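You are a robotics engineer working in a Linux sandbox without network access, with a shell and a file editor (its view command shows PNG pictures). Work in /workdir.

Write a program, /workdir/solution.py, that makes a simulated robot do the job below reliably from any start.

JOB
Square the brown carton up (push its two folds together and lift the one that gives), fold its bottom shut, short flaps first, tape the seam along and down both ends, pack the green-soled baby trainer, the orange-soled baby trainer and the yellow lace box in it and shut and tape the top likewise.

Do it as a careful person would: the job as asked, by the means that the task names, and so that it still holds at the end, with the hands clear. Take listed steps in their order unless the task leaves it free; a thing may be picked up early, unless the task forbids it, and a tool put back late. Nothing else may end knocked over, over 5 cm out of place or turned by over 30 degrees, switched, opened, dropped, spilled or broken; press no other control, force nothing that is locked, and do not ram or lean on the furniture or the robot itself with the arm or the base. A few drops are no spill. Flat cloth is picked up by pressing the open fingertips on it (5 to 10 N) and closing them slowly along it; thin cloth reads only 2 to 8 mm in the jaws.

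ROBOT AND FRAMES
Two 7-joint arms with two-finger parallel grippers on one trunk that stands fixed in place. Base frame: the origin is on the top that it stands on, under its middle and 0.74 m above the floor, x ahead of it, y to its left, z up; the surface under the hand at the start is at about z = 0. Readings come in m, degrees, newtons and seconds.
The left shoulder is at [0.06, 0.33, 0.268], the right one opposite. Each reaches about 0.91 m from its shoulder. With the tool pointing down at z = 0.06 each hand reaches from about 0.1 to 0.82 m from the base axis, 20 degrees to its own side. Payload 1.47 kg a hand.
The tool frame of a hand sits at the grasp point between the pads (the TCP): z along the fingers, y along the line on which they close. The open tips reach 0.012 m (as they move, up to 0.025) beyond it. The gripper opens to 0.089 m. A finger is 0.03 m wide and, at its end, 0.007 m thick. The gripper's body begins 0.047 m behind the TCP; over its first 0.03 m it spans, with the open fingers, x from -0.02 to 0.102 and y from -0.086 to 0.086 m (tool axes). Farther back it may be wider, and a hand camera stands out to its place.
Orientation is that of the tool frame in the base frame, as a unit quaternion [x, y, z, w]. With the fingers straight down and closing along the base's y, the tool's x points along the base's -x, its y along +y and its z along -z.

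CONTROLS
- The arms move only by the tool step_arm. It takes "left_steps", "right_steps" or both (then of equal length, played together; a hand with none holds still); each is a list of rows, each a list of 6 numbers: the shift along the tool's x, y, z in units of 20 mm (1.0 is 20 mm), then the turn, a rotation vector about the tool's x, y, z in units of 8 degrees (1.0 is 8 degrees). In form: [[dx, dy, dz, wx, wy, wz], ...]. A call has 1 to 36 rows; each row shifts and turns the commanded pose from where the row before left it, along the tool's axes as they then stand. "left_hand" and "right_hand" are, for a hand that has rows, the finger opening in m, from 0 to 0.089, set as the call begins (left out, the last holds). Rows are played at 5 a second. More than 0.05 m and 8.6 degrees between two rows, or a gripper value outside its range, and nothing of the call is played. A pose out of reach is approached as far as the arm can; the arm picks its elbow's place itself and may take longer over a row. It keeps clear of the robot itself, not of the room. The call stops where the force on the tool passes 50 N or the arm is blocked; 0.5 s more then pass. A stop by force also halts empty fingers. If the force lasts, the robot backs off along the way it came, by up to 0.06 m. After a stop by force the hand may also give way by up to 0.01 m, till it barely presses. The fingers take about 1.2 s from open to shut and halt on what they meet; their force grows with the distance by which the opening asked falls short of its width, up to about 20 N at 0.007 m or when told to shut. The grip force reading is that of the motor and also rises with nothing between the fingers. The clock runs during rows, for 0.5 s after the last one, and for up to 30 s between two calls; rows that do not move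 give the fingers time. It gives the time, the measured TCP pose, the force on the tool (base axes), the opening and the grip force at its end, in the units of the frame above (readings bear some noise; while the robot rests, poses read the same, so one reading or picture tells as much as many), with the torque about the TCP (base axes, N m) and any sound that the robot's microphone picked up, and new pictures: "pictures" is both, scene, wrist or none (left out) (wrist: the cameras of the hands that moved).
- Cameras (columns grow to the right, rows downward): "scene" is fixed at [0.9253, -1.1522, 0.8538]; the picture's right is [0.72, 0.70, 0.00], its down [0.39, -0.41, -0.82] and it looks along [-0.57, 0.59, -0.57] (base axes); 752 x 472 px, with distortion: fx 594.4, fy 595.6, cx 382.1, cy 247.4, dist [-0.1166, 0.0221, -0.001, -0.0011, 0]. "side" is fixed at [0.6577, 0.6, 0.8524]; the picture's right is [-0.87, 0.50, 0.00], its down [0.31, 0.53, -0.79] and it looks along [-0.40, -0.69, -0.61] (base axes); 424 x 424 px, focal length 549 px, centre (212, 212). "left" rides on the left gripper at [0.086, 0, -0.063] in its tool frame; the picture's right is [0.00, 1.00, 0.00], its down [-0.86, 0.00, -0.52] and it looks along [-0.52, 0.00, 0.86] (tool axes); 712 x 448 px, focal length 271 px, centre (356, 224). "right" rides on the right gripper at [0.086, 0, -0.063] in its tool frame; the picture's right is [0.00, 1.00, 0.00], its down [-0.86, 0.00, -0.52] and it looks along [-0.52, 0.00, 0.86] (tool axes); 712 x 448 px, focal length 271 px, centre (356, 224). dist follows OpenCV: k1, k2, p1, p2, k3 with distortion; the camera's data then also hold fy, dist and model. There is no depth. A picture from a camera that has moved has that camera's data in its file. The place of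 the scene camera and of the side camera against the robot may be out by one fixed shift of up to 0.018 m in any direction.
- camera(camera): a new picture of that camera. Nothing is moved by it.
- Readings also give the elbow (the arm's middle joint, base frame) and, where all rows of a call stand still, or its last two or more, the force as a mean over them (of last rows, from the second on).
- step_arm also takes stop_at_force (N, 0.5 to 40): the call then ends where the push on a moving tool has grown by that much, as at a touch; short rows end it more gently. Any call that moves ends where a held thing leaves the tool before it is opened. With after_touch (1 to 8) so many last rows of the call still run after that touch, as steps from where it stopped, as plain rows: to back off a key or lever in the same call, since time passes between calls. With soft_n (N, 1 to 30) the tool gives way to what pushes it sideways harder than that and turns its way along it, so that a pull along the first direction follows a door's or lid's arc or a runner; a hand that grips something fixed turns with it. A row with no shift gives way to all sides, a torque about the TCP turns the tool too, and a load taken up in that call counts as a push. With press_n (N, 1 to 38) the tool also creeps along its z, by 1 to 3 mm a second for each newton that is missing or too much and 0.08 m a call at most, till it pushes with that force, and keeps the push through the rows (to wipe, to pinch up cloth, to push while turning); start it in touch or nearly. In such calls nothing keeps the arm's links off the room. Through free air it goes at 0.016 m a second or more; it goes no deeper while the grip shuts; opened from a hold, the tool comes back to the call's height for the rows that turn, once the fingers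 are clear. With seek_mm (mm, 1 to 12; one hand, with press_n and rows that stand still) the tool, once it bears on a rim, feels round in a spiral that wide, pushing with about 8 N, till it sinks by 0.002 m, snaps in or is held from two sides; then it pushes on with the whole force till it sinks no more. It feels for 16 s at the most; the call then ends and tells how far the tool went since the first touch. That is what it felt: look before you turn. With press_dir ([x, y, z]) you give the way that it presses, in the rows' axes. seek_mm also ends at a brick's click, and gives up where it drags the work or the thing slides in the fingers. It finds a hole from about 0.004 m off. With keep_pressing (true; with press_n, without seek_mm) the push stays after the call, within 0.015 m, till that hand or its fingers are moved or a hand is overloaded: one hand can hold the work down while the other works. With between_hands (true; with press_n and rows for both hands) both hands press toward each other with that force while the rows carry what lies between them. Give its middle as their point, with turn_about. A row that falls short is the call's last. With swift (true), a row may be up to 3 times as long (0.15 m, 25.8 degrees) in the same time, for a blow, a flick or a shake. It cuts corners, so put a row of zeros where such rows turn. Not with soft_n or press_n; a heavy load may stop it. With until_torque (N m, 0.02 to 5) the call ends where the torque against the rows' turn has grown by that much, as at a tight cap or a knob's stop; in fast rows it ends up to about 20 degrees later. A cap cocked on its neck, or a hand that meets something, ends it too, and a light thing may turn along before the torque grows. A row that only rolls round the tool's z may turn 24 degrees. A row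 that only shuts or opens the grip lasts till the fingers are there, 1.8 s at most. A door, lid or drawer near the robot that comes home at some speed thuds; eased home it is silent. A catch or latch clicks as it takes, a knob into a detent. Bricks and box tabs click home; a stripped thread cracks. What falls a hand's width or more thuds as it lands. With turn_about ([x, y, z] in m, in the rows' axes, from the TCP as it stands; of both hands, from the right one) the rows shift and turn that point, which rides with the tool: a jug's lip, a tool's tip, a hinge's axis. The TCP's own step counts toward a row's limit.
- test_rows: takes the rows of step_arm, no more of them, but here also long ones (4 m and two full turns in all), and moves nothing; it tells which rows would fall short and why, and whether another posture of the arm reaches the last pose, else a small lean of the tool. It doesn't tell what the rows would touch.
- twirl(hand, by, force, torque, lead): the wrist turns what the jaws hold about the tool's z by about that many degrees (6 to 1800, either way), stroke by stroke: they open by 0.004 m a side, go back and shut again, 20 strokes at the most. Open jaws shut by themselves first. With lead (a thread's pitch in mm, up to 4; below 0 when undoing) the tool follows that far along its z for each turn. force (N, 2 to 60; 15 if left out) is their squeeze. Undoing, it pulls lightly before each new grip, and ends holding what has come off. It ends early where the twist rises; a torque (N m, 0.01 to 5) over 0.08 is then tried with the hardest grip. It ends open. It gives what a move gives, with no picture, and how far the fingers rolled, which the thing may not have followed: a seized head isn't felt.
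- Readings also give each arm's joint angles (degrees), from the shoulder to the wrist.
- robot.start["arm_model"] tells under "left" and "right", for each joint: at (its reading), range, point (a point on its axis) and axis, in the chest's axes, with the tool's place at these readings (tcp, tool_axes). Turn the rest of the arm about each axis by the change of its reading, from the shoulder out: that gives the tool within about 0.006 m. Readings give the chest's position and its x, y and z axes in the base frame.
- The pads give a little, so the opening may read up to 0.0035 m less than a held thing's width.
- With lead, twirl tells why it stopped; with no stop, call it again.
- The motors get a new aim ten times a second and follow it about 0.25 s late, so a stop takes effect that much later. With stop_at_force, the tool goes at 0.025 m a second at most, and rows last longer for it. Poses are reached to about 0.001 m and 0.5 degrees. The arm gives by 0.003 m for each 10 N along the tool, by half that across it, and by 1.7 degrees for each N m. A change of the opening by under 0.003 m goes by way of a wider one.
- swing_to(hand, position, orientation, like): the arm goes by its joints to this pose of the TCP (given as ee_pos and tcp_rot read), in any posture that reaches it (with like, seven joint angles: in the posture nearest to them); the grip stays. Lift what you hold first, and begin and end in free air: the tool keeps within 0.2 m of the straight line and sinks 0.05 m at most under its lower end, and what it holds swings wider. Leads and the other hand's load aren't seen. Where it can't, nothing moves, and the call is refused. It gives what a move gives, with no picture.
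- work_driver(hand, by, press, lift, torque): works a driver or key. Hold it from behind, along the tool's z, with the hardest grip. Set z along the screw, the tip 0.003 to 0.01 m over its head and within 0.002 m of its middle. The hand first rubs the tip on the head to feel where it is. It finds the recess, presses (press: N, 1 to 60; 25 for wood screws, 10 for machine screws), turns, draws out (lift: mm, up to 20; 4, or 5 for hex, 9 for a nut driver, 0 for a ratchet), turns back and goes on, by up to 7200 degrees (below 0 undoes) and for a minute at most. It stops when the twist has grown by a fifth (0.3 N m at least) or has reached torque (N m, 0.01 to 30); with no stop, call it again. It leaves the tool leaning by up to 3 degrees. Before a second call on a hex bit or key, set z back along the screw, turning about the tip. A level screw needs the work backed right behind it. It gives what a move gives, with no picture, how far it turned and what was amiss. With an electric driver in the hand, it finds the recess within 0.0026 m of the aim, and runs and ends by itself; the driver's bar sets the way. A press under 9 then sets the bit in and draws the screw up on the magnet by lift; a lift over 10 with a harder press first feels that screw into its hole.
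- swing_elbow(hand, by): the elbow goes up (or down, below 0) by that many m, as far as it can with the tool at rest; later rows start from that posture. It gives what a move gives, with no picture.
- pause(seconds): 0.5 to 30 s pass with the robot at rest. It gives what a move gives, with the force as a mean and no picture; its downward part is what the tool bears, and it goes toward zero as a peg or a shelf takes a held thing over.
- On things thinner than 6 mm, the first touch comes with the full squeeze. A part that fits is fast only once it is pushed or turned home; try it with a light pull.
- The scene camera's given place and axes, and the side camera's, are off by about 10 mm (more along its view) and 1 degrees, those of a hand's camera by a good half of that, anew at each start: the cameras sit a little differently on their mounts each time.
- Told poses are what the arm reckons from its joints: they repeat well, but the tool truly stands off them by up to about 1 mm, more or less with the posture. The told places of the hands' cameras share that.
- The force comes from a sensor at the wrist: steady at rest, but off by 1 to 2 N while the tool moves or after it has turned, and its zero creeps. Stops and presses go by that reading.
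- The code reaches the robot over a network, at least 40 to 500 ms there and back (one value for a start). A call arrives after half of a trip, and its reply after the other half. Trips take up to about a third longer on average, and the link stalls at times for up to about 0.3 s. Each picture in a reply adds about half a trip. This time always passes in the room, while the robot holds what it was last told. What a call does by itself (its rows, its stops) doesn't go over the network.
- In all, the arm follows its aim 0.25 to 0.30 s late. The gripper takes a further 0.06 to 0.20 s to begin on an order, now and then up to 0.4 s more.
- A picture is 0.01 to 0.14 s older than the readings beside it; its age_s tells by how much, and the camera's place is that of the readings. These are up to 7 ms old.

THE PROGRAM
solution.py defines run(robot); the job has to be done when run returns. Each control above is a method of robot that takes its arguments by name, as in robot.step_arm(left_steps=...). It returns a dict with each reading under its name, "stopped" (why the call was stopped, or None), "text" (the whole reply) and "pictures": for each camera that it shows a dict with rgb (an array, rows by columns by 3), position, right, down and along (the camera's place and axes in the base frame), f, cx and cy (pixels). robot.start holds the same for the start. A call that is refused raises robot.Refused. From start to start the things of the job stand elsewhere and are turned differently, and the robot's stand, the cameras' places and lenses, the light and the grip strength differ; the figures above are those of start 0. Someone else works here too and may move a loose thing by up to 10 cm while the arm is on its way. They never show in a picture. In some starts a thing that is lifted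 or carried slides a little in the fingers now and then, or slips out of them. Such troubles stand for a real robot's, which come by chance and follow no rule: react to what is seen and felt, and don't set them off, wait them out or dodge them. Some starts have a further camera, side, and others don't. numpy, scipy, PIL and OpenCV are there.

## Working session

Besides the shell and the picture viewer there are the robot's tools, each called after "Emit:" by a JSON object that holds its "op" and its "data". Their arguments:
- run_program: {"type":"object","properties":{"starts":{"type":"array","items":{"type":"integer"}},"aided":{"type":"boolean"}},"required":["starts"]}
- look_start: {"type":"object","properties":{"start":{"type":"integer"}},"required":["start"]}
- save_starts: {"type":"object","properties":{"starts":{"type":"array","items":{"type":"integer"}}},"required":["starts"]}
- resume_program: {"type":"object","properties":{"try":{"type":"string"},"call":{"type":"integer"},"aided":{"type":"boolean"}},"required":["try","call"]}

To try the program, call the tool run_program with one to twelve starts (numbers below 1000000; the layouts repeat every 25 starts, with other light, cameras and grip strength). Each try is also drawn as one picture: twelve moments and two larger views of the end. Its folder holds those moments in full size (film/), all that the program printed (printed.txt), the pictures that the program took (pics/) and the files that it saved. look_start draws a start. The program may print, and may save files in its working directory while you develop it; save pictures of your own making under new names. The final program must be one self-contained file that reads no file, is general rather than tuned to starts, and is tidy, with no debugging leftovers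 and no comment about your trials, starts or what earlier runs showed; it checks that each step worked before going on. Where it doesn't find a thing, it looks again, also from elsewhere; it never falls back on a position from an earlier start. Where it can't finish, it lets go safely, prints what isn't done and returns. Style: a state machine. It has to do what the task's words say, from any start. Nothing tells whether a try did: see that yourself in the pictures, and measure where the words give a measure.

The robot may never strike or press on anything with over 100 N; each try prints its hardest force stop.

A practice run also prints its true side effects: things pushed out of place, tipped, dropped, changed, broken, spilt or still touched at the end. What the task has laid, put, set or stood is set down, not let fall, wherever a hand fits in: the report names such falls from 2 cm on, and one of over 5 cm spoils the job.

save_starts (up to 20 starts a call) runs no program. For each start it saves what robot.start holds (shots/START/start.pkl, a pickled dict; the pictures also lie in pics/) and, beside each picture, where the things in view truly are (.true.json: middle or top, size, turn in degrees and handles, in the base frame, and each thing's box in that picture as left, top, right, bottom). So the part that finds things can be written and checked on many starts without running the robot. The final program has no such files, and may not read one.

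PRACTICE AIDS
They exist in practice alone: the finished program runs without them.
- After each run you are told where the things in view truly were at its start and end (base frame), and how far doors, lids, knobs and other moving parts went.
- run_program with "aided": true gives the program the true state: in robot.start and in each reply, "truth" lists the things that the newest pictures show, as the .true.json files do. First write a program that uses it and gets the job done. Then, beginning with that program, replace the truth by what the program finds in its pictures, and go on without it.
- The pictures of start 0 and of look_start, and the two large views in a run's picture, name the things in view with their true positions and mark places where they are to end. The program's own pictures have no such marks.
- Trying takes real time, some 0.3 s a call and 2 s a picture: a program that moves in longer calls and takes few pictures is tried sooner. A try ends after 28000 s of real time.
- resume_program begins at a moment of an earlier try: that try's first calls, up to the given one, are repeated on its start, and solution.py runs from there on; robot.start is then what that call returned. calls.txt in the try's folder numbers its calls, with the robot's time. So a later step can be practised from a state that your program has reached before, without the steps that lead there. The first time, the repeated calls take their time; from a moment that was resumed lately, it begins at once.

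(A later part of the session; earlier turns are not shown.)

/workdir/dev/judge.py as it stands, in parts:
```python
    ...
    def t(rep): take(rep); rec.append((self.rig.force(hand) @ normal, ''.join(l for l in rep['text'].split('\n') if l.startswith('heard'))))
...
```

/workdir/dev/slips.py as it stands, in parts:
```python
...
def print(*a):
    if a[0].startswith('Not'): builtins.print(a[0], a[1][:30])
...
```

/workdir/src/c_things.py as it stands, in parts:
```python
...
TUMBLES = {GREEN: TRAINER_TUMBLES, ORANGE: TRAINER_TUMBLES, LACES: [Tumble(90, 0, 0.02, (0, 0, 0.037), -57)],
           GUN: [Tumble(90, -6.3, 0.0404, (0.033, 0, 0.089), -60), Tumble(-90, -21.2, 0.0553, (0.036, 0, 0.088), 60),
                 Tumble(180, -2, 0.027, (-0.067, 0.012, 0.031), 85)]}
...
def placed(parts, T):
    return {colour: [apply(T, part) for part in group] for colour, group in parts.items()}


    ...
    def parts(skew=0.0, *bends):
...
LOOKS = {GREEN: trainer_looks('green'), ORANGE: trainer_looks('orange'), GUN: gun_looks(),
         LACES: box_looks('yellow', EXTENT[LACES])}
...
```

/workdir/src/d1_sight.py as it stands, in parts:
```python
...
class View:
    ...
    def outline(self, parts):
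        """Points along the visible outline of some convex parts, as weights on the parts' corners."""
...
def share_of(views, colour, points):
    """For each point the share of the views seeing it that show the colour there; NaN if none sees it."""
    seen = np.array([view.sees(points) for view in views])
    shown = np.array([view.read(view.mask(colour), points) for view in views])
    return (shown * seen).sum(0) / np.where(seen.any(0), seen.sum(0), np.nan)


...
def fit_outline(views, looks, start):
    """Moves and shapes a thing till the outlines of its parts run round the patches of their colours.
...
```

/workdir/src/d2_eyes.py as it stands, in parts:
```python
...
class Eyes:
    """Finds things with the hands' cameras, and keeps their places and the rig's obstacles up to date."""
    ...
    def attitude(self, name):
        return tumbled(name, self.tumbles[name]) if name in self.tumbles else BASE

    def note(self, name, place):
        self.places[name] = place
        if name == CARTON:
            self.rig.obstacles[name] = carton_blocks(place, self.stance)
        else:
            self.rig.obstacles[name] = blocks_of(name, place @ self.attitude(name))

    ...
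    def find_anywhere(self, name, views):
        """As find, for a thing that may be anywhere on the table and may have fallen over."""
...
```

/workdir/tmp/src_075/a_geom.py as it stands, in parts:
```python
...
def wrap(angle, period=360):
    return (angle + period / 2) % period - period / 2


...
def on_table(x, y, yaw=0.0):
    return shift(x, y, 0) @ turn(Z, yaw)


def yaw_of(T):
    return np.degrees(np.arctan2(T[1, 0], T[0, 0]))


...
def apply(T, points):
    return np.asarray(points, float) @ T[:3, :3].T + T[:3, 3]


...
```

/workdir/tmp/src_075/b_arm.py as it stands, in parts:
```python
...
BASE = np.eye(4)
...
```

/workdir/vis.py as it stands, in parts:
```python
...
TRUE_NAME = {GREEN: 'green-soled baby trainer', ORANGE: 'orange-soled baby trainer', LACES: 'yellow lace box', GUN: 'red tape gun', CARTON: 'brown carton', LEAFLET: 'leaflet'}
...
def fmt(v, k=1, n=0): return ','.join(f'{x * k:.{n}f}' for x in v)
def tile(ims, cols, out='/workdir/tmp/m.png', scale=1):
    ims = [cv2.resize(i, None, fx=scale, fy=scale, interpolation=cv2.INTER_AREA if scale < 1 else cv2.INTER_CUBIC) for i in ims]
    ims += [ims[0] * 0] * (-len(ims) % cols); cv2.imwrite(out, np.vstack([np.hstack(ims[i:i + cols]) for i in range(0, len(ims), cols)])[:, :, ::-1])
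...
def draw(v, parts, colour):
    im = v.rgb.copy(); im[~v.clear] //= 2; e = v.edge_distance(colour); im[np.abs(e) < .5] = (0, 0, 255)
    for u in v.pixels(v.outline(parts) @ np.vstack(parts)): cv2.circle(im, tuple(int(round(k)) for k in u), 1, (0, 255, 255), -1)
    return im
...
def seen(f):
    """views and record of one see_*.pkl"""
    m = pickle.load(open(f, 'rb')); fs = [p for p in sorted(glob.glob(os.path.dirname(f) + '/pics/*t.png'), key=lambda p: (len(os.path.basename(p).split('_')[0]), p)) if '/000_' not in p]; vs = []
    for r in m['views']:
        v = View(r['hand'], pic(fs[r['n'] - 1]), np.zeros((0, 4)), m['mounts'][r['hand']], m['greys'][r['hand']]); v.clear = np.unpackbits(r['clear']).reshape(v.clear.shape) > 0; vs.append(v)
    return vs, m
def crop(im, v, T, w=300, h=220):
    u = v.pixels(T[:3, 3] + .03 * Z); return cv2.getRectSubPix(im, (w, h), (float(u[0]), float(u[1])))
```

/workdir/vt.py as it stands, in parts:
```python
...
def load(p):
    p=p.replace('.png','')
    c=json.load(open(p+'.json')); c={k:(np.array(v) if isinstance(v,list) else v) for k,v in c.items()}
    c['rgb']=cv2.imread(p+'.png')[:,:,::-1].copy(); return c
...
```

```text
truly, at the end (base frame, m): brown carton middle [0.348, -0.032, 0.047], turned -90.0 degrees; green-soled baby trainer middle [0.341, 0.369, 0.029], turned 91.0 degrees; brown carton inside top [0.271, -0.031, 0.008], turned -90.0 degrees; orange-soled baby trainer middle [0.308, 0.291, 0.029], turned -92.0 degrees; yellow lace box middle [0.371, 0.024, 0.02], turned -94.0 degrees; red tape gun middle [0.158, -0.527, 0.029], turned 10.0 degrees; brown carton left top flap middle [0.272, 0.077, 0.127], turned to 0.9 degrees (shut 90.0, open 0.0); notebook middle [0.501, 0.295, 0.007], turned -10.0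 degrees; brown carton left wall middle [0.272, 0.077, 0.047], turned to 87.4 degrees (shut 90.0, open 0.0); pen pot middle [0.501, -0.635, 0.049], turned -90.0 degrees; brown carton front top flap middle [0.348, -0.032, 0.131], turned to 0.2 degrees (shut 90.0, open 0.0)
truly, parts that move: brown carton front top flap turns from 90 (shut) to 0 (open) degrees: 0 at the start, -1.2 to 1.2 on the way, 0.2 at the end; brown carton left top flap turns from 90 (shut) to 0 (open) degrees: 0 at the start, 0 to 1 on the way, 0.9 at the end; brown carton back top flap turns from 90 (shut) to 0 (open) degrees: 0 at the start, -0.3 to 4.2 on the way, 1.2 at the end; brown carton right top flap turns from 90 (shut) to 0 (open) degrees: -0 at the start, -0 to 0.9 on the way, 0.8 at the end; brown carton left wall turns from 90 (shut) to 0 (open) degrees: 2 at the start, 2 to 135 on the way, 87.4 at the end; brown carton back wall turns from 90 (shut) to 0 (open) degrees: 178 at the start, 45 to 178 on the way, 92.6 at the end; brown carton right wall turns from 90 (shut) to 0 (open) degrees: 2 at the start, 2 to 135 on the way, 87.4 at the end; brown carton back bottom flap turns from 90 (shut) to 0 (open) degrees: 0 at the start, 0 to 90.3 on the way, 90.1 at the end
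Not done: pack the lace box, pack the or

start 71: the program ran to its end; ended at 2001 s after 969 calls; force stops 0; side effects: none; picture: runs/077_start71/film.png
truly, at the start (base frame, m): green-soled baby trainer middle [0.184, 0.246, 0.029], turned 25.0 degrees; brown carton inside top [0.086, -0.095, 0.079], turned -90.0 degrees; orange-soled baby trainer middle [0.236, 0.103, 0.029], turned 112.0 degrees; yellow lace box middle [0.063, 0.218, 0.013], turned 109.0 degrees; leaflet middle [0.485, -0.17, 0.133], turned -90.0 degrees; notebook middle [0.501, 0.295, 0.007], turned -10.0 degrees; brown carton left top flap middle [0.206, -0.06, 0.008], turned to 0.0 degrees (shut 90.0, open 0.0); brown carton front top flap middle [0.21, -0.095, 0.002], turned to 0.0 degrees (shut 90.0, open 0.0); brown carton back top flap middle [0.21, -0.245, 0.011], turned to 0.0 degrees (shut 90.0, open 0.0); brown carton left wall middle [0.126, -0.06, 0.008], turned to 2.0 degrees (shut 90.0, open 0.0); brown carton right top flap middle [0.206, -0.28, 0.004], turned to -0.0 degrees (shut 90.0, open 0.0); brown carton back wall middle [0.126, -0.245, 0.011], turned to 178.0 degrees (shut 90.0, open 0.0)
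truly, at the end (base frame, m): brown carton middle [0.348, -0.031, 0.047], turned -91.0 degrees; brown carton right top flap middle [0.269, -0.106, 0.089], turned to 90.0 degrees (shut 90.0, open 0.0); leaflet middle [0.485, -0.17, 0.133], turned -90.0 degrees; brown carton right wall middle [0.27, -0.145, 0.047], turned to 87.7 degrees (shut 90.0, open 0.0); red tape gun middle [0.161, -0.526, 0.029], turned 10.0 degrees; notebook middle [0.501, 0.295, 0.007], turned -10.0 degrees; brown carton left top flap middle [0.273, 0.041, 0.089], turned to 90.0 degrees (shut 90.0, open 0.0); brown carton left wall middle [0.272, 0.079, 0.047], turned to 87.7 degrees (shut 90.0, open 0.0); brown carton front top flap middle [0.31, -0.03, 0.093], turned to 90.3 degrees (shut 90.0, open 0.0); brown carton back top flap middle [0.232, -0.035, 0.093], turned to 90.3 degrees (shut 90.0, open 0.0)
truly, parts that move: brown carton left top flap turns from 90 (shut) to 0 (open) degrees: 0 at the start, 0 to 107.3 on the way, 90 at the end; brown carton front top flap turns from 90 (shut) to 0 (open) degrees: 0 at the start, -1.2 to 90.8 on the way, 90.3 at the end; brown carton back top flap turns from 90 (shut) to 0 (open) degrees: 0 at the start, 0 to 90.3 on the way, 90.3 at the end; brown carton left wall turns from 90 (shut) to 0 (open) degrees: 2 at the start, 2 to 135 on the way, 87.7 at the end; brown carton right top flap turns from 90 (shut) to 0 (open) degrees: -0 at the start, -0.1 to 110.7 on the way, 90 at the end; brown carton back wall turns from 90 (shut) to 0 (open) degrees: 178 at the start, 45 to 178 on the way, 92.3 at the end; brown carton left bottom flap turns from 90 (shut) to 0 (open) degrees: 0 at the start, 0 to 152.9 on the way, 89.7 at the end; brown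 carton front bottom flap turns from 90 (shut) to 0 (open) degrees: 0 at the start, 0 to 90.3 on the way, 90 at the end

start 72: the program ran to its end; ended at 1431 s after 766 calls; force stops 0; side effects: none; picture: runs/077_start72/film.png
truly, at the start (base frame, m): brown carton middle [0.15, -0.133, 0.002], turned -94.0 degrees; green-soled baby trainer middle [0.168, 0.215, 0.029], turned -85.0 degrees; brown carton inside top [0.11, -0.131, 0.079], turned -94.0 degrees; orange-soled baby trainer middle [0.161, 0.111, 0.029], turned -85.0 degrees; yellow lace box middle [-0.003, 0.214, 0.013], turned -99.0 degrees; leaflet middle [0.499, -0.089, 0.133], turned -87.0 degrees; brown carton left top flap middle [0.232, -0.104, 0.008], turned to 0.0 degrees (shut 90.0, open 0.0); brown carton front top flap middle [0.233, -0.139, 0.002], turned to 0.0 degrees (shut 90.0, open 0.0); brown carton back top flap middle [0.223, -0.289, 0.011], turned to 0.0 degrees (shut 90.0, open 0.0); notebook middle [0.501, 0.295, 0.007], turned -10.0 degrees; brown carton left wall middle [0.152, -0.098, 0.008], turned to 2.0 degrees (shut 90.0, open 0.0); brown carton back wall middle [0.139, -0.283, 0.011], turned to 178.0 degrees (shut 90.0, open 0.0)
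truly, at the end (base frame, m): brown carton middle [0.358, -0.029, 0.047], turned -89.0 degrees; green-soled baby trainer middle [0.289, -0.062, 0.036], turned -178.0 degrees; orange-soled baby trainer middle [0.232, -0.013, 0.035], turned -177.0 degrees; brown carton left top flap middle [0.281, 0.041, 0.089], turned to 90.0 degrees (shut 90.0, open 0.0); brown carton right top flap middle [0.282, -0.107, 0.089], turned to 90.0 degrees (shut 90.0, open 0.0); brown carton back top flap middle [0.243, -0.037, 0.093], turned to 90.2 degrees (shut 90.0, open 0.0); brown carton front top flap middle [0.32, -0.03, 0.093], turned to 90.3 degrees (shut 90.0, open 0.0); brown carton left wall middle [0.279, 0.079, 0.047], turned to 88.0 degrees (shut 90.0, open 0.0); brown carton right wall middle [0.284, -0.145, 0.047], turned to 88.0 degrees (shut 90.0, open 0.0); brown carton back wall middle [0.205, -0.037, 0.047], turned to 92.0 degrees (shut 90.0, open 0.0); leaflet middle [0.499, -0.089, 0.133], turned -87.0 degrees
truly, parts that move: brown carton left top flap turns from 90 (shut) to 0 (open) degrees: 0 at the start, 0 to 107.5 on the way, 90 at the end; brown carton front top flap turns from 90 (shut) to 0 (open) degrees: 0 at the start, -1.7 to 90.8 on the way, 90.3 at the end; brown carton back top flap turns from 90 (shut) to 0 (open) degrees: 0 at the start, 0 to 90.3 on the way, 90.2 at the end; brown carton left wall turns from 90 (shut) to 0 (open) degrees: 2 at the start, 2 to 135 on the way, 88 at the end; brown carton back wall turns from 90 (shut) to 0 (open) degrees: 178 at the start, 45 to 178 on the way, 92 at the end; brown carton back bottom flap turns from 90 (shut) to 0 (open) degrees: 0 at the start, 0 to 90.4 on the way, 90 at the end; brown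 carton left bottom flap turns from 90 (shut) to 0 (open) degrees: 0 at the start, 0 to 153.1 on the way, 89.7 at the end; brown carton front bottom flap turns from 90 (shut) to 0 (open) degrees: 0 at the start, 0 to 90.3 on the way, 90 at the end

start 73: the program ran to its end; ended at 1373 s after 657 calls; force stops 0; side effects: pk shoe orange was dropped, not set down; picture: runs/077_start73/film.png
truly, at the start (base frame, m): brown carton middle [0.126, -0.095, 0.002], turned -90.0 degrees; green-soled baby trainer middle [0.265, 0.221, 0.029], turned 146.0 degrees; brown carton inside top [0.086, -0.095, 0.079], turned -90.0 degrees; orange-soled baby trainer middle [0.225, 0.076, 0.029], turned 65.0 degrees; yellow lace box middle [0.001, 0.141, 0.013], turned 175.0 degrees; leaflet middle [0.485, -0.17, 0.133], turned -90.0 degrees; brown carton front top flap middle [0.21, -0.095, 0.002], turned to 0.0 degrees (shut 90.0, open 0.0); brown carton left top flap middle [0.206, -0.06, 0.008], turned to 0.0 degrees (shut 90.0, open 0.0); notebook middle [0.501, 0.295, 0.007], turned -10.0 degrees; brown carton back top flap middle [0.21, -0.245, 0.011], turned to 0.0 degrees (shut 90.0, open 0.0); brown carton left wall middle [0.126, -0.06, 0.008], turned to 2.0 degrees (shut 90.0, open 0.0); brown carton back wall middle [0.126, -0.245, 0.011], turned to 178.0 degrees (shut 90.0, open 0.0)
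truly, at the end (base frame, m): brown carton middle [0.35, -0.035, 0.047], turned -90.0 degrees; green-soled baby trainer middle [0.31, 0.368, 0.029], turned 90.0 degrees; orange-soled baby trainer middle [0.45, 0.175, 0.027], turned -145.0 degrees; yellow lace box middle [0.329, 0.025, 0.02], turned -90.0 degrees; brown carton left top flap middle [0.274, 0.076, 0.127], turned to 0.7 degrees (shut 90.0, open 0.0); brown carton front top flap middle [0.35, -0.035, 0.131], turned to 0.2 degrees (shut 90.0, open 0.0); notebook middle [0.501, 0.295, 0.007], turned -10.0 degrees; brown carton left wall middle [0.274, 0.076, 0.047], turned to 88.9 degrees (shut 90.0, open 0.0); brown carton right top flap middle [0.272, -0.147, 0.127], turned to 1.1 degrees (shut 90.0, open 0.0); brown carton left bottom flap middle [0.274, 0.038, 0.006], turned to 89.9 degrees (shut 90.0, open 0.0); brown carton back top flap middle [0.197, -0.036, 0.131], turned to 1.3 degrees (shut 90.0, open 0.0); brown carton front bottom flap middle [0.312, -0.035, 0.002], turned to 90.2 degrees (shut 90.0, open 0.0); leaflet middle [0.487, -0.171, 0.133], turned -89.0 degrees; brown carton right wall middle [0.272, -0.147, 0.047], turned to 88.9 degrees (shut 90.0, open 0.0); brown carton back wall middle [0.196, -0.036, 0.047], turned to 91.1 degrees (shut 90.0, open 0.0); red tape gun middle [0.187, -0.565, 0.029], turned 15.0 degrees
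truly, parts that move: brown carton front top flap turns from 90 (shut) to 0 (open) degrees: 0 at the start, -1.3 to 0.9 on the way, 0.2 at the end; brown carton left top flap turns from 90 (shut) to 0 (open) degrees: 0 at the start, 0 to 0.8 on the way, 0.7 at the end; brown carton back top flap turns from 90 (shut) to 0 (open) degrees: 0 at the start, 0 to 3.1 on the way, 1.3 at the end; brown carton left wall turns from 90 (shut) to 0 (open) degrees: 2 at the start, 2 to 135 on the way, 88.9 at the end; brown carton back wall turns from 90 (shut) to 0 (open) degrees: 178 at the start, 45 to 178 on the way, 91.1 at the end; brown carton left bottom flap turns from 90 (shut) to 0 (open) degrees: 0 at the start, 0 to 152.1 on the way, 89.9 at the end; brown carton front bottom flap turns from 90 (shut) to 0 (open) degrees: 0 at the start, 0 to 90.3 on the way, 90.2 at the end; brown carton back bottom flap turns from 90 (shut) to 0 (open) degrees: 0 at the start, 0 to 90.4 on the way, 90.1 at the end
Not done: pack the orange-soled trainer,

start 74: the program ran to its end; ended at 1976 s after 940 calls; force stops 0; side effects: none; picture: runs/077_start74/film.png
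truly, at the start (base frame, m): brown carton middle [0.126, -0.145, 0.002], turned -90.0 degrees; green-soled baby trainer middle [0.196, 0.211, 0.029], turned -169.0 degrees; brown carton inside top [0.086, -0.145, 0.079], turned -90.0 degrees; orange-soled baby trainer middle [0.206, 0.06, 0.029], turned -86.0 degrees; yellow lace box middle [0.029, 0.116, 0.013], turned -2.0 degrees; leaflet middle [0.485, -0.22, 0.133], turned -90.0 degrees; notebook middle [0.501, 0.245, 0.007], turned -10.0 degrees; brown carton back top flap middle [0.21, -0.295, 0.011], turned to 0.0 degrees (shut 90.0, open 0.0); brown carton front top flap middle [0.21, -0.145, 0.002], turned to 0.0 degrees (shut 90.0, open 0.0); brown carton left top flap middle [0.206, -0.11, 0.008], turned to 0.0 degrees (shut 90.0, open 0.0); brown carton back wall middle [0.126, -0.295, 0.011], turned to 178.0 degrees (shut 90.0, open 0.0); brown carton left wall middle [0.126, -0.11, 0.008], turned to 2.0 degrees (shut 90.0, open 0.0)
truly, at the end (base frame, m): brown carton middle [0.351, -0.033, 0.047], turned -93.0 degrees; green-soled baby trainer middle [0.28, -0.062, 0.036], turned 179.0 degrees; orange-soled baby trainer middle [0.226, -0.009, 0.035], turned -179.0 degrees; brown carton left top flap middle [0.279, 0.041, 0.089], turned to 90.0 degrees (shut 90.0, open 0.0); brown carton right top flap middle [0.27, -0.106, 0.089], turned to 90.0 degrees (shut 90.0, open 0.0); brown carton back top flap middle [0.236, -0.033, 0.093], turned to 90.3 degrees (shut 90.0, open 0.0); brown carton front top flap middle [0.313, -0.031, 0.093], turned to 90.3 degrees (shut 90.0, open 0.0); brown carton left wall middle [0.28, 0.079, 0.047], turned to 87.8 degrees (shut 90.0, open 0.0); brown carton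 right wall middle [0.269, -0.144, 0.047], turned to 87.8 degrees (shut 90.0, open 0.0); brown carton back wall middle [0.198, -0.032, 0.047], turned to 92.2 degrees (shut 90.0, open 0.0); leaflet middle [0.485, -0.22, 0.133], turned -90.0 degrees; brown carton right bottom flap middle [0.27, -0.106, 0.005], turned to 89.7 degrees (shut 90.0, open 0.0)
truly, parts that move: brown carton back top flap turns from 90 (shut) to 0 (open) degrees: 0 at the start, -0.3 to 90.3 on the way, 90.3 at the end; brown carton front top flap turns from 90 (shut) to 0 (open) degrees: 0 at the start, -1.7 to 90.8 on the way, 90.3 at the end; brown carton left top flap turns from 90 (shut) to 0 (open) degrees: 0 at the start, 0 to 107.4 on the way, 90 at the end; brown carton back wall turns from 90 (shut) to 0 (open) degrees: 178 at the start, 45 to 178 on the way, 92.2 at the end; brown carton left wall turns from 90 (shut) to 0 (open) degrees: 2 at the start, 2 to 135 on the way, 87.8 at the end; brown carton back bottom flap turns from 90 (shut) to 0 (open) degrees: 0 at the start, 0 to 90.3 on the way, 90 at the end; brown carton left bottom flap turns from 90 (shut) to 0 (open) degrees: 0 at the start, 0 to 151.1 on the way, 89.7 at the end; brown carton front bottom flap turns from 90 (shut) to 0 (open) degrees: 0 at the start, 0 to 90.3 on the way, 90 at the end

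start 76: the program ran to its end; ended at 2342 s after 1276 calls; force stops 0; side effects: none; picture: runs/077_start76/film.png
truly, at the start (base frame, m): green-soled baby trainer middle [0.217, 0.288, 0.029], turned 122.0 degrees; brown carton inside top [0.086, -0.095, 0.079], turned -90.0 degrees; orange-soled baby trainer middle [0.227, 0.104, 0.029], turned 63.0 degrees; yellow lace box middle [0.1, 0.083, 0.013], turned -81.0 degrees; leaflet middle [0.485, -0.17, 0.133], turned -90.0 degrees; notebook middle [0.501, 0.295, 0.007], turned -10.0 degrees; brown carton front top flap middle [0.21, -0.095, 0.002], turned to 0.0 degrees (shut 90.0, open 0.0); brown carton left top flap middle [0.206, -0.06, 0.008], turned to 0.0 degrees (shut 90.0, open 0.0); brown carton back top flap middle [0.21, -0.245, 0.011], turned to 0.0 degrees (shut 90.0, open 0.0); brown carton right top flap middle [0.206, -0.28, 0.004], turned to -0.0 degrees (shut 90.0, open 0.0); brown carton left wall middle [0.126, -0.06, 0.008], turned to 2.0 degrees (shut 90.0, open 0.0); brown carton back wall middle [0.126, -0.245, 0.011], turned to 178.0 degrees (shut 90.0, open 0.0)
truly, at the end (base frame, m): brown carton middle [0.357, -0.028, 0.047], turned -87.0 degrees; green-soled baby trainer middle [0.288, -0.065, 0.036], turned -176.0 degrees; yellow lace box middle [0.332, 0.028, 0.02], turned 93.0 degrees; brown carton right top flap middle [0.283, -0.108, 0.089], turned to 90.0 degrees (shut 90.0, open 0.0); brown carton right wall middle [0.286, -0.146, 0.047], turned to 87.8 degrees (shut 90.0, open 0.0); leaflet middle [0.512, -0.165, 0.133], turned -84.0 degrees; red tape gun middle [0.16, -0.527, 0.029], turned 10.0 degrees; notebook middle [0.501, 0.295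, 0.007], turned -10.0 degrees; brown carton left top flap middle [0.278, 0.039, 0.089], turned to 90.0 degrees (shut 90.0, open 0.0); brown carton back top flap middle [0.242, -0.039, 0.093], turned to 90.2 degrees (shut 90.0, open 0.0); brown carton left wall middle [0.274, 0.077, 0.047], turned to 87.8 degrees (shut 90.0, open 0.0); brown carton front top flap middle [0.318, -0.03, 0.093], turned to 90.3 degrees (shut 90.0, open 0.0)
truly, parts that move: brown carton front top flap turns from 90 (shut) to 0 (open) degrees: 0 at the start, -1.7 to 90.8 on the way, 90.3 at the end; brown carton left top flap turns from 90 (shut) to 0 (open) degrees: 0 at the start, 0 to 107.6 on the way, 90 at the end; brown carton back top flap turns from 90 (shut) to 0 (open) degrees: 0 at the start, -1.5 to 90.3 on the way, 90.2 at the end; brown carton right top flap turns from 90 (shut) to 0 (open) degrees: -0 at the start, -0.1 to 111 on the way, 90 at the end; brown carton left wall turns from 90 (shut) to 0 (open) degrees: 2 at the start, 2 to 135 on the way, 87.8 at the end; brown carton back wall turns from 90 (shut) to 0 (open) degrees: 178 at the start, 45 to 178 on the way, 92.2 at the end; brown carton left bottom flap turns from 90 (shut) to 0 (open) degrees: 0 at the start, 0 to 150.5 on the way, 89.7 at the end; brown carton front bottom flap turns from 90 (shut) to 0 (open) degrees: 0 at the start, 0 to 90.3 on the way, 90 at the end

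start 77: the program ran to its end; ended at 3098 s after 1548 calls; force stops 0; side effects: none; picture: runs/077_start77/film.png
truly, at the start (base frame, m): brown carton middle [0.188, -0.124, 0.002], turned -101.0 degrees; green-soled baby trainer middle [0.209, 0.188, 0.029], turned -75.0 degrees; brown carton inside top [0.149, -0.117, 0.079], turned -101.0 degrees; orange-soled baby trainer middle [0.213, 0.08, 0.029], turned -89.0 degrees; yellow lace box middle [0.021, 0.21, 0.013], turned 4.0 degrees; leaflet middle [0.464, -0.179, 0.133], turned -79.0 degrees; notebook middle [0.501, 0.295, 0.007], turned -10.0 degrees; brown carton front top flap middle [0.27, -0.14, 0.002], turned to 0.0 degrees (shut 90.0, open 0.0); brown carton left top flap middle [0.273, -0.105, 0.008], turned to 0.0 degrees (shut 90.0, open 0.0); brown carton back top flap middle [0.242, -0.287, 0.011], turned to 0.0 degrees (shut 90.0, open 0.0); brown carton right top flap middle [0.232, -0.321, 0.004], turned to -0.0 degrees (shut 90.0, open 0.0); brown carton left wall middle [0.194, -0.09, 0.008], turned to 2.0 degrees (shut 90.0, open 0.0); brown carton back wall middle [0.16, -0.271, 0.011], turned to 178.0 degrees (shut 90.0, open 0.0); brown carton right wall middle [0.153, -0.306, 0.004], turned to 2.0 degrees (shut 90.0, open 0.0); brown carton left bottom flap middle [0.116, -0.075, 0.008], turned to 0.0 degrees (shut 90.0, open 0.0); brown carton front bottom flap middle [0.105, -0.108, 0.002], turned to 0.0 degrees (shut 90.0, open 0.0)
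truly, at the end (base frame, m): brown carton middle [0.347, -0.03, 0.047], turned -91.0 degrees; green-soled baby trainer middle [0.277, -0.062, 0.036], turned 178.0 degrees; leaflet middle [0.491, -0.184, 0.133], turned -86.0 degrees; brown carton right top flap middle [0.267, -0.105, 0.089], turned to 90.0 degrees (shut 90.0, open 0.0); brown carton right wall middle [0.268, -0.144, 0.047], turned to 87.7 degrees (shut 90.0, open 0.0); red tape gun middle [0.153, -0.547, 0.029], turned 5.0 degrees; notebook middle [0.501, 0.295, 0.007], turned -10.0 degrees; brown carton left top flap middle [0.272, 0.042, 0.089], turned to 90.0 degrees (shut 90.0, open 0.0); brown carton left wall middle [0.271, 0.08, 0.047], turned to 87.7 degrees (shut 90.0, open 0.0); brown carton front top flap middle [0.308, -0.029, 0.093], turned to 90.3 degrees (shut 90.0, open 0.0); brown carton back top flap middle [0.231, -0.034, 0.093], turned to 90.2 degrees (shut 90.0, open 0.0)
truly, parts that move: brown carton front top flap turns from 90 (shut) to 0 (open) degrees: 0 at the start, -1.7 to 90.8 on the way, 90.3 at the end; brown carton left top flap turns from 90 (shut) to 0 (open) degrees: 0 at the start, 0 to 107.5 on the way, 90 at the end; brown carton back top flap turns from 90 (shut) to 0 (open) degrees: 0 at the start, 0 to 90.3 on the way, 90.2 at the end; brown carton right top flap turns from 90 (shut) to 0 (open) degrees: -0 at the start, -0.1 to 109.6 on the way, 90 at the end; brown carton left wall turns from 90 (shut) to 0 (open) degrees: 2 at the start, 2 to 135 on the way, 87.7 at the end; brown carton back wall turns from 90 (shut) to 0 (open) degrees: 178 at the start, 45 to 178 on the way, 92.3 at the end; brown carton right wall turns from 90 (shut) to 0 (open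) degrees: 2 at the start, 2 to 135 on the way, 87.7 at the end; brown carton left bottom flap turns from 90 (shut) to 0 (open) degrees: 0 at the start, 0 to 150.5 on the way, 89.7 at the end

start 78: the program ran to its end; ended at 2115 s after 1060 calls; force stops 0; side effects: none; picture: runs/077_start78/film.png
truly, at the start (base frame, m): brown carton middle [0.126, -0.095, 0.002], turned -90.0 degrees; green-soled baby trainer middle [0.179, 0.233, 0.029], turned -94.0 degrees; brown carton inside top [0.086, -0.095, 0.079], turned -90.0 degrees; orange-soled baby trainer middle [0.146, 0.099, 0.029], turned -170.0 degrees; yellow lace box middle [0.022, 0.17, 0.013], turned 8.0 degrees; leaflet middle [0.485, -0.17, 0.133], turned -90.0 degrees; brown carton front top flap middle [0.21, -0.095, 0.002], turned to 0.0 degrees (shut 90.0, open 0.0); brown carton left top flap middle [0.206, -0.06, 0.008], turned to 0.0 degrees (shut 90.0, open 0.0); brown carton back top flap middle [0.21, -0.245, 0.011], turned to 0.0 degrees (shut 90.0, open 0.0); notebook middle [0.501, 0.295, 0.007], turned -10.0 degrees; brown carton left wall middle [0.126, -0.06, 0.008], turned to 2.0 degrees (shut 90.0, open 0.0); brown carton back wall middle [0.126, -0.245, 0.011], turned to 178.0 degrees (shut 90.0, open 0.0)
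truly, at the end (base frame, m): brown carton middle [0.349, -0.03, 0.047], turned -90.0 degrees; brown carton right top flap middle [0.27, -0.106, 0.089], turned to 90.0 degrees (shut 90.0, open 0.0); brown carton right wall middle [0.271, -0.144, 0.047], turned to 87.7 degrees (shut 90.0, open 0.0); leaflet middle [0.498, -0.167, 0.133], turned -87.0 degrees; red tape gun middle [0.16, -0.527, 0.029], turned 10.0 degrees; notebook middle [0.501, 0.295, 0.007], turned -10.0 degrees; brown carton left top flap middle [0.274, 0.042, 0.089], turned to 90.0 degrees (shut 90.0, open 0.0); brown carton left wall middle [0.273, 0.08, 0.047], turned to 87.7 degrees (shut 90.0, open 0.0); brown carton front top flap middle [0.311, -0.029, 0.093], turned to 90.3 degrees (shut 90.0, open 0.0); brown carton back top flap middle [0.233, -0.034, 0.093], turned to 90.3 degrees (shut 90.0, open 0.0)
truly, parts that move: brown carton front top flap turns from 90 (shut) to 0 (open) degrees: 0 at the start, -1.6 to 90.8 on the way, 90.3 at the end; brown carton left top flap turns from 90 (shut) to 0 (open) degrees: 0 at the start, 0 to 107.6 on the way, 90 at the end; brown carton back top flap turns from 90 (shut) to 0 (open) degrees: 0 at the start, -0.4 to 90.3 on the way, 90.3 at the end; brown carton left wall turns from 90 (shut) to 0 (open) degrees: 2 at the start, 2 to 135 on the way, 87.7 at the end; brown carton back wall turns from 90 (shut) to 0 (open) degrees: 178 at the start, 45 to 178 on the way, 92.3 at the end; brown carton left bottom flap turns from 90 (shut) to 0 (open) degrees: 0 at the start, 0 to 150.2 on the way, 89.7 at the end; brown carton front bottom flap turns from 90 (shut) to 0 (open) degrees: 0 at the start, 0 to 90.3 on the way, 90 at the end; brown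 carton back bottom flap turns from 90 (shut) to 0 (open) degrees: 0 at the start, 0 to 90.3 on the way, 90 at the end

start 79: the program ran to its end; ended at 1805 s after 865 calls; force stops 0; side effects: none; picture: runs/077_start79/film.png
truly, at the start (base frame, m): brown carton middle [0.154, -0.104, 0.002], turned -99.0 degrees; green-soled baby trainer middle [0.187, 0.161, 0.029], turned -84.0 degrees; brown carton inside top [0.115, -0.098, 0.079], turned -99.0 degrees; orange-soled baby trainer middle [0.252, 0.065, 0.029], turned 84.0 degrees; yellow lace box middle [0.024, 0.221, 0.013], turned 48.0 degrees; leaflet middle [0.477, -0.259, 0.133], turned -85.0 degrees; notebook middle [0.501, 0.295, 0.007], turned -10.0 degrees; brown carton left top flap middle [0.238, -0.081, 0.008], turned to 0.0 degrees (shut 90.0, open 0.0); brown carton front top flap middle [0.237, -0.117, 0.002], turned to 0.0 degrees (shut 90.0, open 0.0); brown carton back top flap middle [0.214, -0.265, 0.011], turned to 0.0 degrees (shut 90.0, open 0.0); brown carton left wall middle [0.159, -0.069, 0.008], turned to 2.0 degrees (shut 90.0, open 0.0); brown carton back wall middle [0.131, -0.252, 0.011], turned to 178.0 degrees (shut 90.0, open 0.0); brown carton left bottom flap middle [0.08, -0.057, 0.008], turned to 0.0 degrees (shut 90.0, open 0.0)
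truly, at the end (base frame, m): brown carton middle [0.348, -0.032, 0.047], turned -91.0 degrees; green-soled baby trainer middle [0.275, -0.069, 0.036], turned 177.0 degrees; orange-soled baby trainer middle [0.227, -0.013, 0.035], turned 176.0 degrees; leaflet middle [0.554, -0.258, 0.133], turned -90.0 degrees; red tape gun middle [0.393, -0.253, 0.027], turned -98.0 degrees; brown carton right top flap middle [0.269, -0.108, 0.09], turned to 88.6 degrees (shut 90.0, open 0.0); brown carton front top flap middle [0.318, -0.032, 0.116], turned to 52.7 degrees (shut 90.0, open 0.0); brown carton right wall middle [0.27, -0.146, 0.047], turned to 87.4 degrees (shut 90.0, open 0.0); brown carton right bottom flap middle [0.269, -0.108, 0.005], turned to 89.7 degrees (shut 90.0, open 0.0); brown carton back top flap middle [0.221, -0.037, 0.12], turned to 44.1 degrees (shut 90.0, open 0.0); brown carton left top flap middle [0.274, 0.039, 0.09], turned to 88.8 degrees (shut 90.0, open 0.0); brown carton back wall middle [0.195, -0.037, 0.047], turned to 92.6 degrees (shut 90.0, open 0.0); brown carton left wall middle [0.273, 0.077, 0.047], turned to 87.4 degrees (shut 90.0, open 0.0); notebook middle [0.501, 0.295, 0.007], turned -10.0 degrees
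truly, parts that move: brown carton left top flap turns from 90 (shut) to 0 (open) degrees: 0 at the start, 0 to 107.3 on the way, 88.8 at the end; brown carton front top flap turns from 90 (shut) to 0 (open) degrees: 0 at the start, -1.3 to 90.8 on the way, 52.7 at the end; brown carton back top flap turns from 90 (shut) to 0 (open) degrees: 0 at the start, -0.2 to 84 on the way, 44.1 at the end; brown carton left wall turns from 90 (shut) to 0 (open) degrees: 2 at the start, 2 to 135 on the way, 87.4 at the end; brown carton back wall turns from 90 (shut) to 0 (open) degrees: 178 at the start, 45 to 178 on the way, 92.6 at the end; brown carton left bottom flap turns from 90 (shut) to 0 (open) degrees: 0 at the start, 0 to 150.6 on the way, 89.7 at the end; brown carton back bottom flap turns from 90 (shut) to 0 (open) degrees: 0 at the start, 0 to 90.3 on the way, 90 at the end; brown carton front bottom flap turns from 90 (shut) to 0 (open) degrees: 0 at the start, 0 to 90.3 on the way, 90 at the end
Not done: shut and tape its top
```

```bash
cd /workdir; grep -c '^####' runs/077*/log.txt | sed 's/.*start//; s/.log.txt//' | tr '\n' ' '; echo; grep -h '^####' runs/077*/log.txt | awk '{print $2}' | sort | uniq -c | tr '\n' ' '; echo; R=077 S="68 69 70 73 79" W=140 N=7 ./lg '####|SEE fallen|EXC'
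```

```text
66:3 68:5 69:2 70:1 71:6 72:2 73:3 74:4 76:8 77:6 78:8 79:2 
      5 green       6 lace      11 orang      28 tape 
# runs/077_start68
    SEE fallen orange 109 q0.55 309,291,19 -8 prop 0 tilt 109 ('309,307,20', 103.0, 104)
EXC ['put_upright', 'pick', 'follow'] a move of the left hand was cut short
    SEE fallen orange 109 q0.54 308,296,19 -16 prop 0 tilt 109 ('310,312,22', 98.0, 101)
EXC ['put_upright', 'pick', 'follow'] a move of the left hand was cut short
    SEE fallen orange 109 q0.53 302,301,19 -20 prop 0 tilt 109 ('306,318,23', 101.0, 97)
EXC ['put_upright', 'pick', 'follow'] a move of the left hand was cut short
EXC ['free_hands', 'lay_down', 'leave_at', 'spot'] the orange-soled trainer is not where it was
# runs/077_start69
    SEE fallen green- 109 q0.63 311,287,19 -153 prop 0 tilt 109 ('321,279,19', -47.0, 110)
    SEE fallen green- None q0.00 311,187,29 -153 prop 0 tilt 0 ('320,279,19', -47.0, 110)
    SEE fallen green- None q0.46 321,281,29 28 prop 0 tilt 0 ('320,279,19', -47.0, 110)
EXC ['clear_bench', 'set_aside', 'carry', 'pick', 'grasp', 'spot'] the green-soled trainer is not where it was
    SEE fallen green- None q0.00 321,281,29 28 prop 0 tilt 0 ('320,279,19', -47.0, 110)
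    SEE fallen green- -109 q0.59 318,278,19 -140 prop 0 tilt 109 ('320,279,19', -47.0, 110)
EXC ['clear_bench', 'set_aside', 'carry', 'lay_down', 'lower'] the lace box does not go all the way down
# runs/077_start70
EXC ['put_upright', 'shove_clear', 'slide'] no hand gets at the lace box
    SEE fallen lace b 90 q0.79 372,26,20 86 prop 0 tilt 90 ('371,24,20', -94.0, 90)
EXC ['put_upright', 'shove_clear', 'slide'] no hand gets at the lace box
    SEE fallen lace b 90 q0.79 371,25,20 -94 prop 0 tilt 90 ('371,24,20', -94.0, 90)
EXC ['put_upright', 'shove_clear', 'slide'] no hand gets at the lace box
    SEE fallen lace b 90 q0.83 371,24,20 86 prop 0 tilt 90 ('371,24,20', -94.0, 90)
EXC ['put_upright', 'shove_clear', 'slide'] no hand gets at the lace box
# runs/077_start73
EXC ['pack', 'ready', '<genexpr>', 'travel', '<genexpr>', 'swing', 'let_slip'] x
    SEE fallen orange None q0.58 455,168,29 -67 prop 0 tilt 0 ('450,175,27', -145.0, 114)
EXC ['pack', 'pick', 'grasp', 'spot'] the orange-soled trainer is not where it was
    SEE fallen orange None q0.57 454,169,29 -66 prop 0 tilt 0 ('450,175,27', -145.0, 114)
EXC ['pack', 'pick', 'grasp', 'spot'] the orange-soled trainer is not where it was
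    SEE fallen orange None q0.58 455,168,29 -67 prop 0 tilt 0 ('450,175,27', -145.0, 114)
EXC ['pack', 'pick', 'grasp', 'spot'] the orange-soled trainer is not where it was
# runs/077_start79
EXC ['put_upright', 'pick', 'grasp', 'follow'] a move of the right hand was cut short
    SEE fallen tape g 180 q0.85 399,-255,27 -98 prop 0 tilt 178 ('393,-253,27', -98.0, 176)
EXC ['put_upright', 'pick', 'grasp', 'follow'] a move of the right hand was cut short
    SEE fallen tape g 180 q0.85 399,-255,27 -98 prop 0 tilt 178 ('393,-253,27', -98.0, 176)
EXC ['put_upright', 'pick', 'grasp', 'follow'] a move of the right hand was cut short
    SEE fallen tape g 180 q0.85 400,-255,27 -98 prop 0 tilt 178 ('393,-253,27', -98.0, 176)
EXC ['put_upright', 'pick', 'grasp', 'follow'] a move of the right hand was cut short
```

```bash
cd /workdir && cat > tmp/shoesee.py <<'EOF'
from vis import *
P=int(os.environ.get('P',0)); RUNS=os.environ.get('RUNS','0[67]*')
def cases():
    done=set()
    for f in sorted(glob.glob(f'runs/{RUNS}/see_*_green.pkl')+glob.glob(f'runs/{RUNS}/see_*_orang.pkl')):
        m=pickle.load(open(f,'rb')); t=m['truth'].get(TRUE_NAME[m['name']])
        if len(m['views'])<8 or not t or t['tilt']<8 or t['centre'][2]>.1: continue
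        key=(f[:17],m['name'],round(t['centre'][0]/.03),round(t['centre'][1]/.03))
        if key not in done: done.add(key); yield f
def judge(f):
    vs,m=seen(f); name=m['name']; t=m['truth'][TRUE_NAME[name]]
    class R: obstacles={}
    e=Eyes(R); e.stance,e.flaps=m['stance'],m['flaps']
    for n,p in m['places'].items(): e.note(n,p)
    t0=time.time(); q=e.find_anywhere(name,vs); G=e.places.get(name,BASE)@e.attitude(name)
    print(f[5:8],f[14:27],name[:2],f"t{t['tilt']} {fmt(t['centre'],1000)} q{q:.2f}",e.tumbles.get(name,[None])[0],'e',fmt(apply(G,(0,0,.029))[:2]-t['centre'][:2],1000),f"{wrap(yaw_of(G)-t['yaw']-90,180):.0f} {time.time()-t0:.0f}s")
    return e,vs,m
if 'P' in os.environ:
    for f in list(cases())[P::2]:
        try: judge(f)
        except Exception as x: print(f,repr(x)[:60])
EOF
T=560 ./par tmp/shoesee.py | sort | cut -c1-100
```

```text
060 8/see_0117_or or t110 235,230,19 q0.87 -109 e 0,-0 -3 5s
065 21/see_0530_o or t110 325,218,19 q0.76 -109 e 0,-1 -3 6s
065 23/see_0455_o or t106 383,145,20 q0.68 109 e 1,-0 6 6s
065 8/see_0523_gr gr t110 345,224,19 q0.88 -109 e 2,-1 -2 8s
068 22/see_0250_o or t106 319,105,20 q0.73 109 e 1,-1 6 5s
068 3/see_0205_or or t106 567,131,20 q0.68 109 e -3,-1 6 4s
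069 1/see_0201_or or t106 305,181,20 q0.68 109 e 0,-1 6 6s
069 10/see_0264_o or t110 324,46,19 q0.73 -109 e -0,3 -1 6s
069 6/see_0297_or or t110 327,72,19 q0.63 -109 e -2,1 0 6s
071 22/see_0249_o or t106 259,124,20 q0.67 -109 e 7,9 20 6s
071 22/see_0287_o or t106 253,114,20 q0.64 -109 e 4,11 21 6s
071 22/see_0324_o or t106 251,104,20 q0.73 109 e 2,1 8 7s
071 3/see_0273_or or t106 325,83,20 q0.74 109 e 4,1 7 8s
071 6/see_0311_or or t110 306,425,-721 q0.00 None e -1001,1021 85 6s
071 6/see_0520_gr gr t112 304,59,20 q0.49 -109 e -311,-44 47 5s
071 9/see_0323_or or t10 313,69,34 q0.64 None e 0,-0 -7 5s
076 60/see_0286_g gr t110 190,311,19 q0.90 -109 e 3,-0 -2 6s
076 63/see_0105_o or t110 313,265,19 q0.85 -109 e 2,-1 -3 5s
077 68/see_0070_g gr t110 309,328,19 q0.60 -109 e -1,-4 -1 4s
077 68/see_0708_o or t110 306,306,19 q0.52 109 e 3,-21 -22 6s
077 68/see_0829_o or t97 306,318,23 q0.53 109 e -4,-17 -31 7s
077 69/see_0059_g gr t110 159,261,19 q0.80 -109 e 1,1 -0 6s
077 69/see_0154_g gr t110 321,282,19 q0.00 None e -8,54 -37 3s
077 71/see_0132_o or t110 320,209,19 q0.77 -109 e 3,-0 -3 5s
077 73/see_0580_o or t114 450,175,27 q0.58 None e 5,-7 -12 7s
077 76/see_0086_o or t106 351,111,20 q0.90 109 e 0,-1 6 3s
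077 76/see_0161_o or t110 283,279,19 q0.71 -109 e -1,-1 -2 3s
077 77/see_0538_o or t106 333,272,20 q0.76 -109 e -7,2 19 9s
077 77/see_0581_o or t110 136,181,19 q0.88 -109 e 2,2 -3 6s
077 77/see_0678_o or t110 326,309,19 q0.00 None e -221,-158 -89 7s
077 77/see_0938_o or t110 310,285,19 q0.85 -109 e 2,-1 -3 5s
077 77/see_0973_o or t110 310,283,19 q0.88 -109 e 3,-2 -3 6s
077 78/see_0093_o or t77 313,294,29 q0.60 -109 e 1,1 12 6s
```

```bash
cd /workdir && cat tmp/shoesee.py > tmp/x.py && cat >> tmp/x.py <<'EOF'
ims=[]
for f in ('077_start68/see_0708_orang','077_start69/see_0154_green','077_start73/see_0580_orang','077_start77/see_0678_orang','077_start77/see_0538_orang'):
    vs,m=seen(f'runs/{f}.pkl'); name=m['name']; t=m['truth'][TRUE_NAME[name]]
    T=on_table(*t['centre'][:2],t['yaw']+90); r=[]
    for tb in TUMBLES[name]:
        L=LOOKS[name,tb]; q,Tf,_=fit_outline(vs,L,T); sh=[np.nanmean(share_of(vs,c_,apply(T,p))) for c_,p in L.marks]; r.append((np.prod(sh),L)); print(f,tb.roll,f'{q:.2f}',err(Tf,T),fmt(sh,1,2))
    L=max(r,key=lambda a:a[0])[1]; (c,parts),=placed(L.parts(),T).items()
    for v in sorted(vs,key=lambda v:-len(v.outline(parts)))[:4]: ims.append(crop(draw(v,parts,c),v,T,170,130))
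tile(ims,4,scale=1.8)
EOF
python3 - < tmp/x.py
```

```text
077_start68/see_0708_orang 109 0.43 6.6,2.9 -5.4 0.00,0.98,1.00,0.04
077_start68/see_0708_orang -109 0.36 5.9,15.9 3.9 0.00,0.11,1.00,0.18
077_start69/see_0154_green 109 0.56 6.4,2.5 -0.4 0.84,0.37,0.48,0.32
077_start69/see_0154_green -109 0.51 3.3,12.0 11.0 0.08,0.28,0.93,0.00
077_start73/see_0580_orang 109 0.41 7.2,1.4 -21.1 0.00,0.21,0.41,0.15
077_start73/see_0580_orang -109 0.50 11.0,12.8 -10.3 0.00,0.20,0.67,0.52
077_start77/see_0678_orang 109 0.36 9.0,-3.6 -23.3 0.00,1.00,0.99,0.26
077_start77/see_0678_orang -109 0.32 4.9,11.0 -15.7 0.00,0.05,1.00,0.30
077_start77/see_0538_orang 109 0.54 11.6,-2.9 18.5 0.00,0.13,0.89,0.93
077_start77/see_0538_orang -109 0.52 1.5,7.3 33.2 0.00,0.15,0.34,0.35
```

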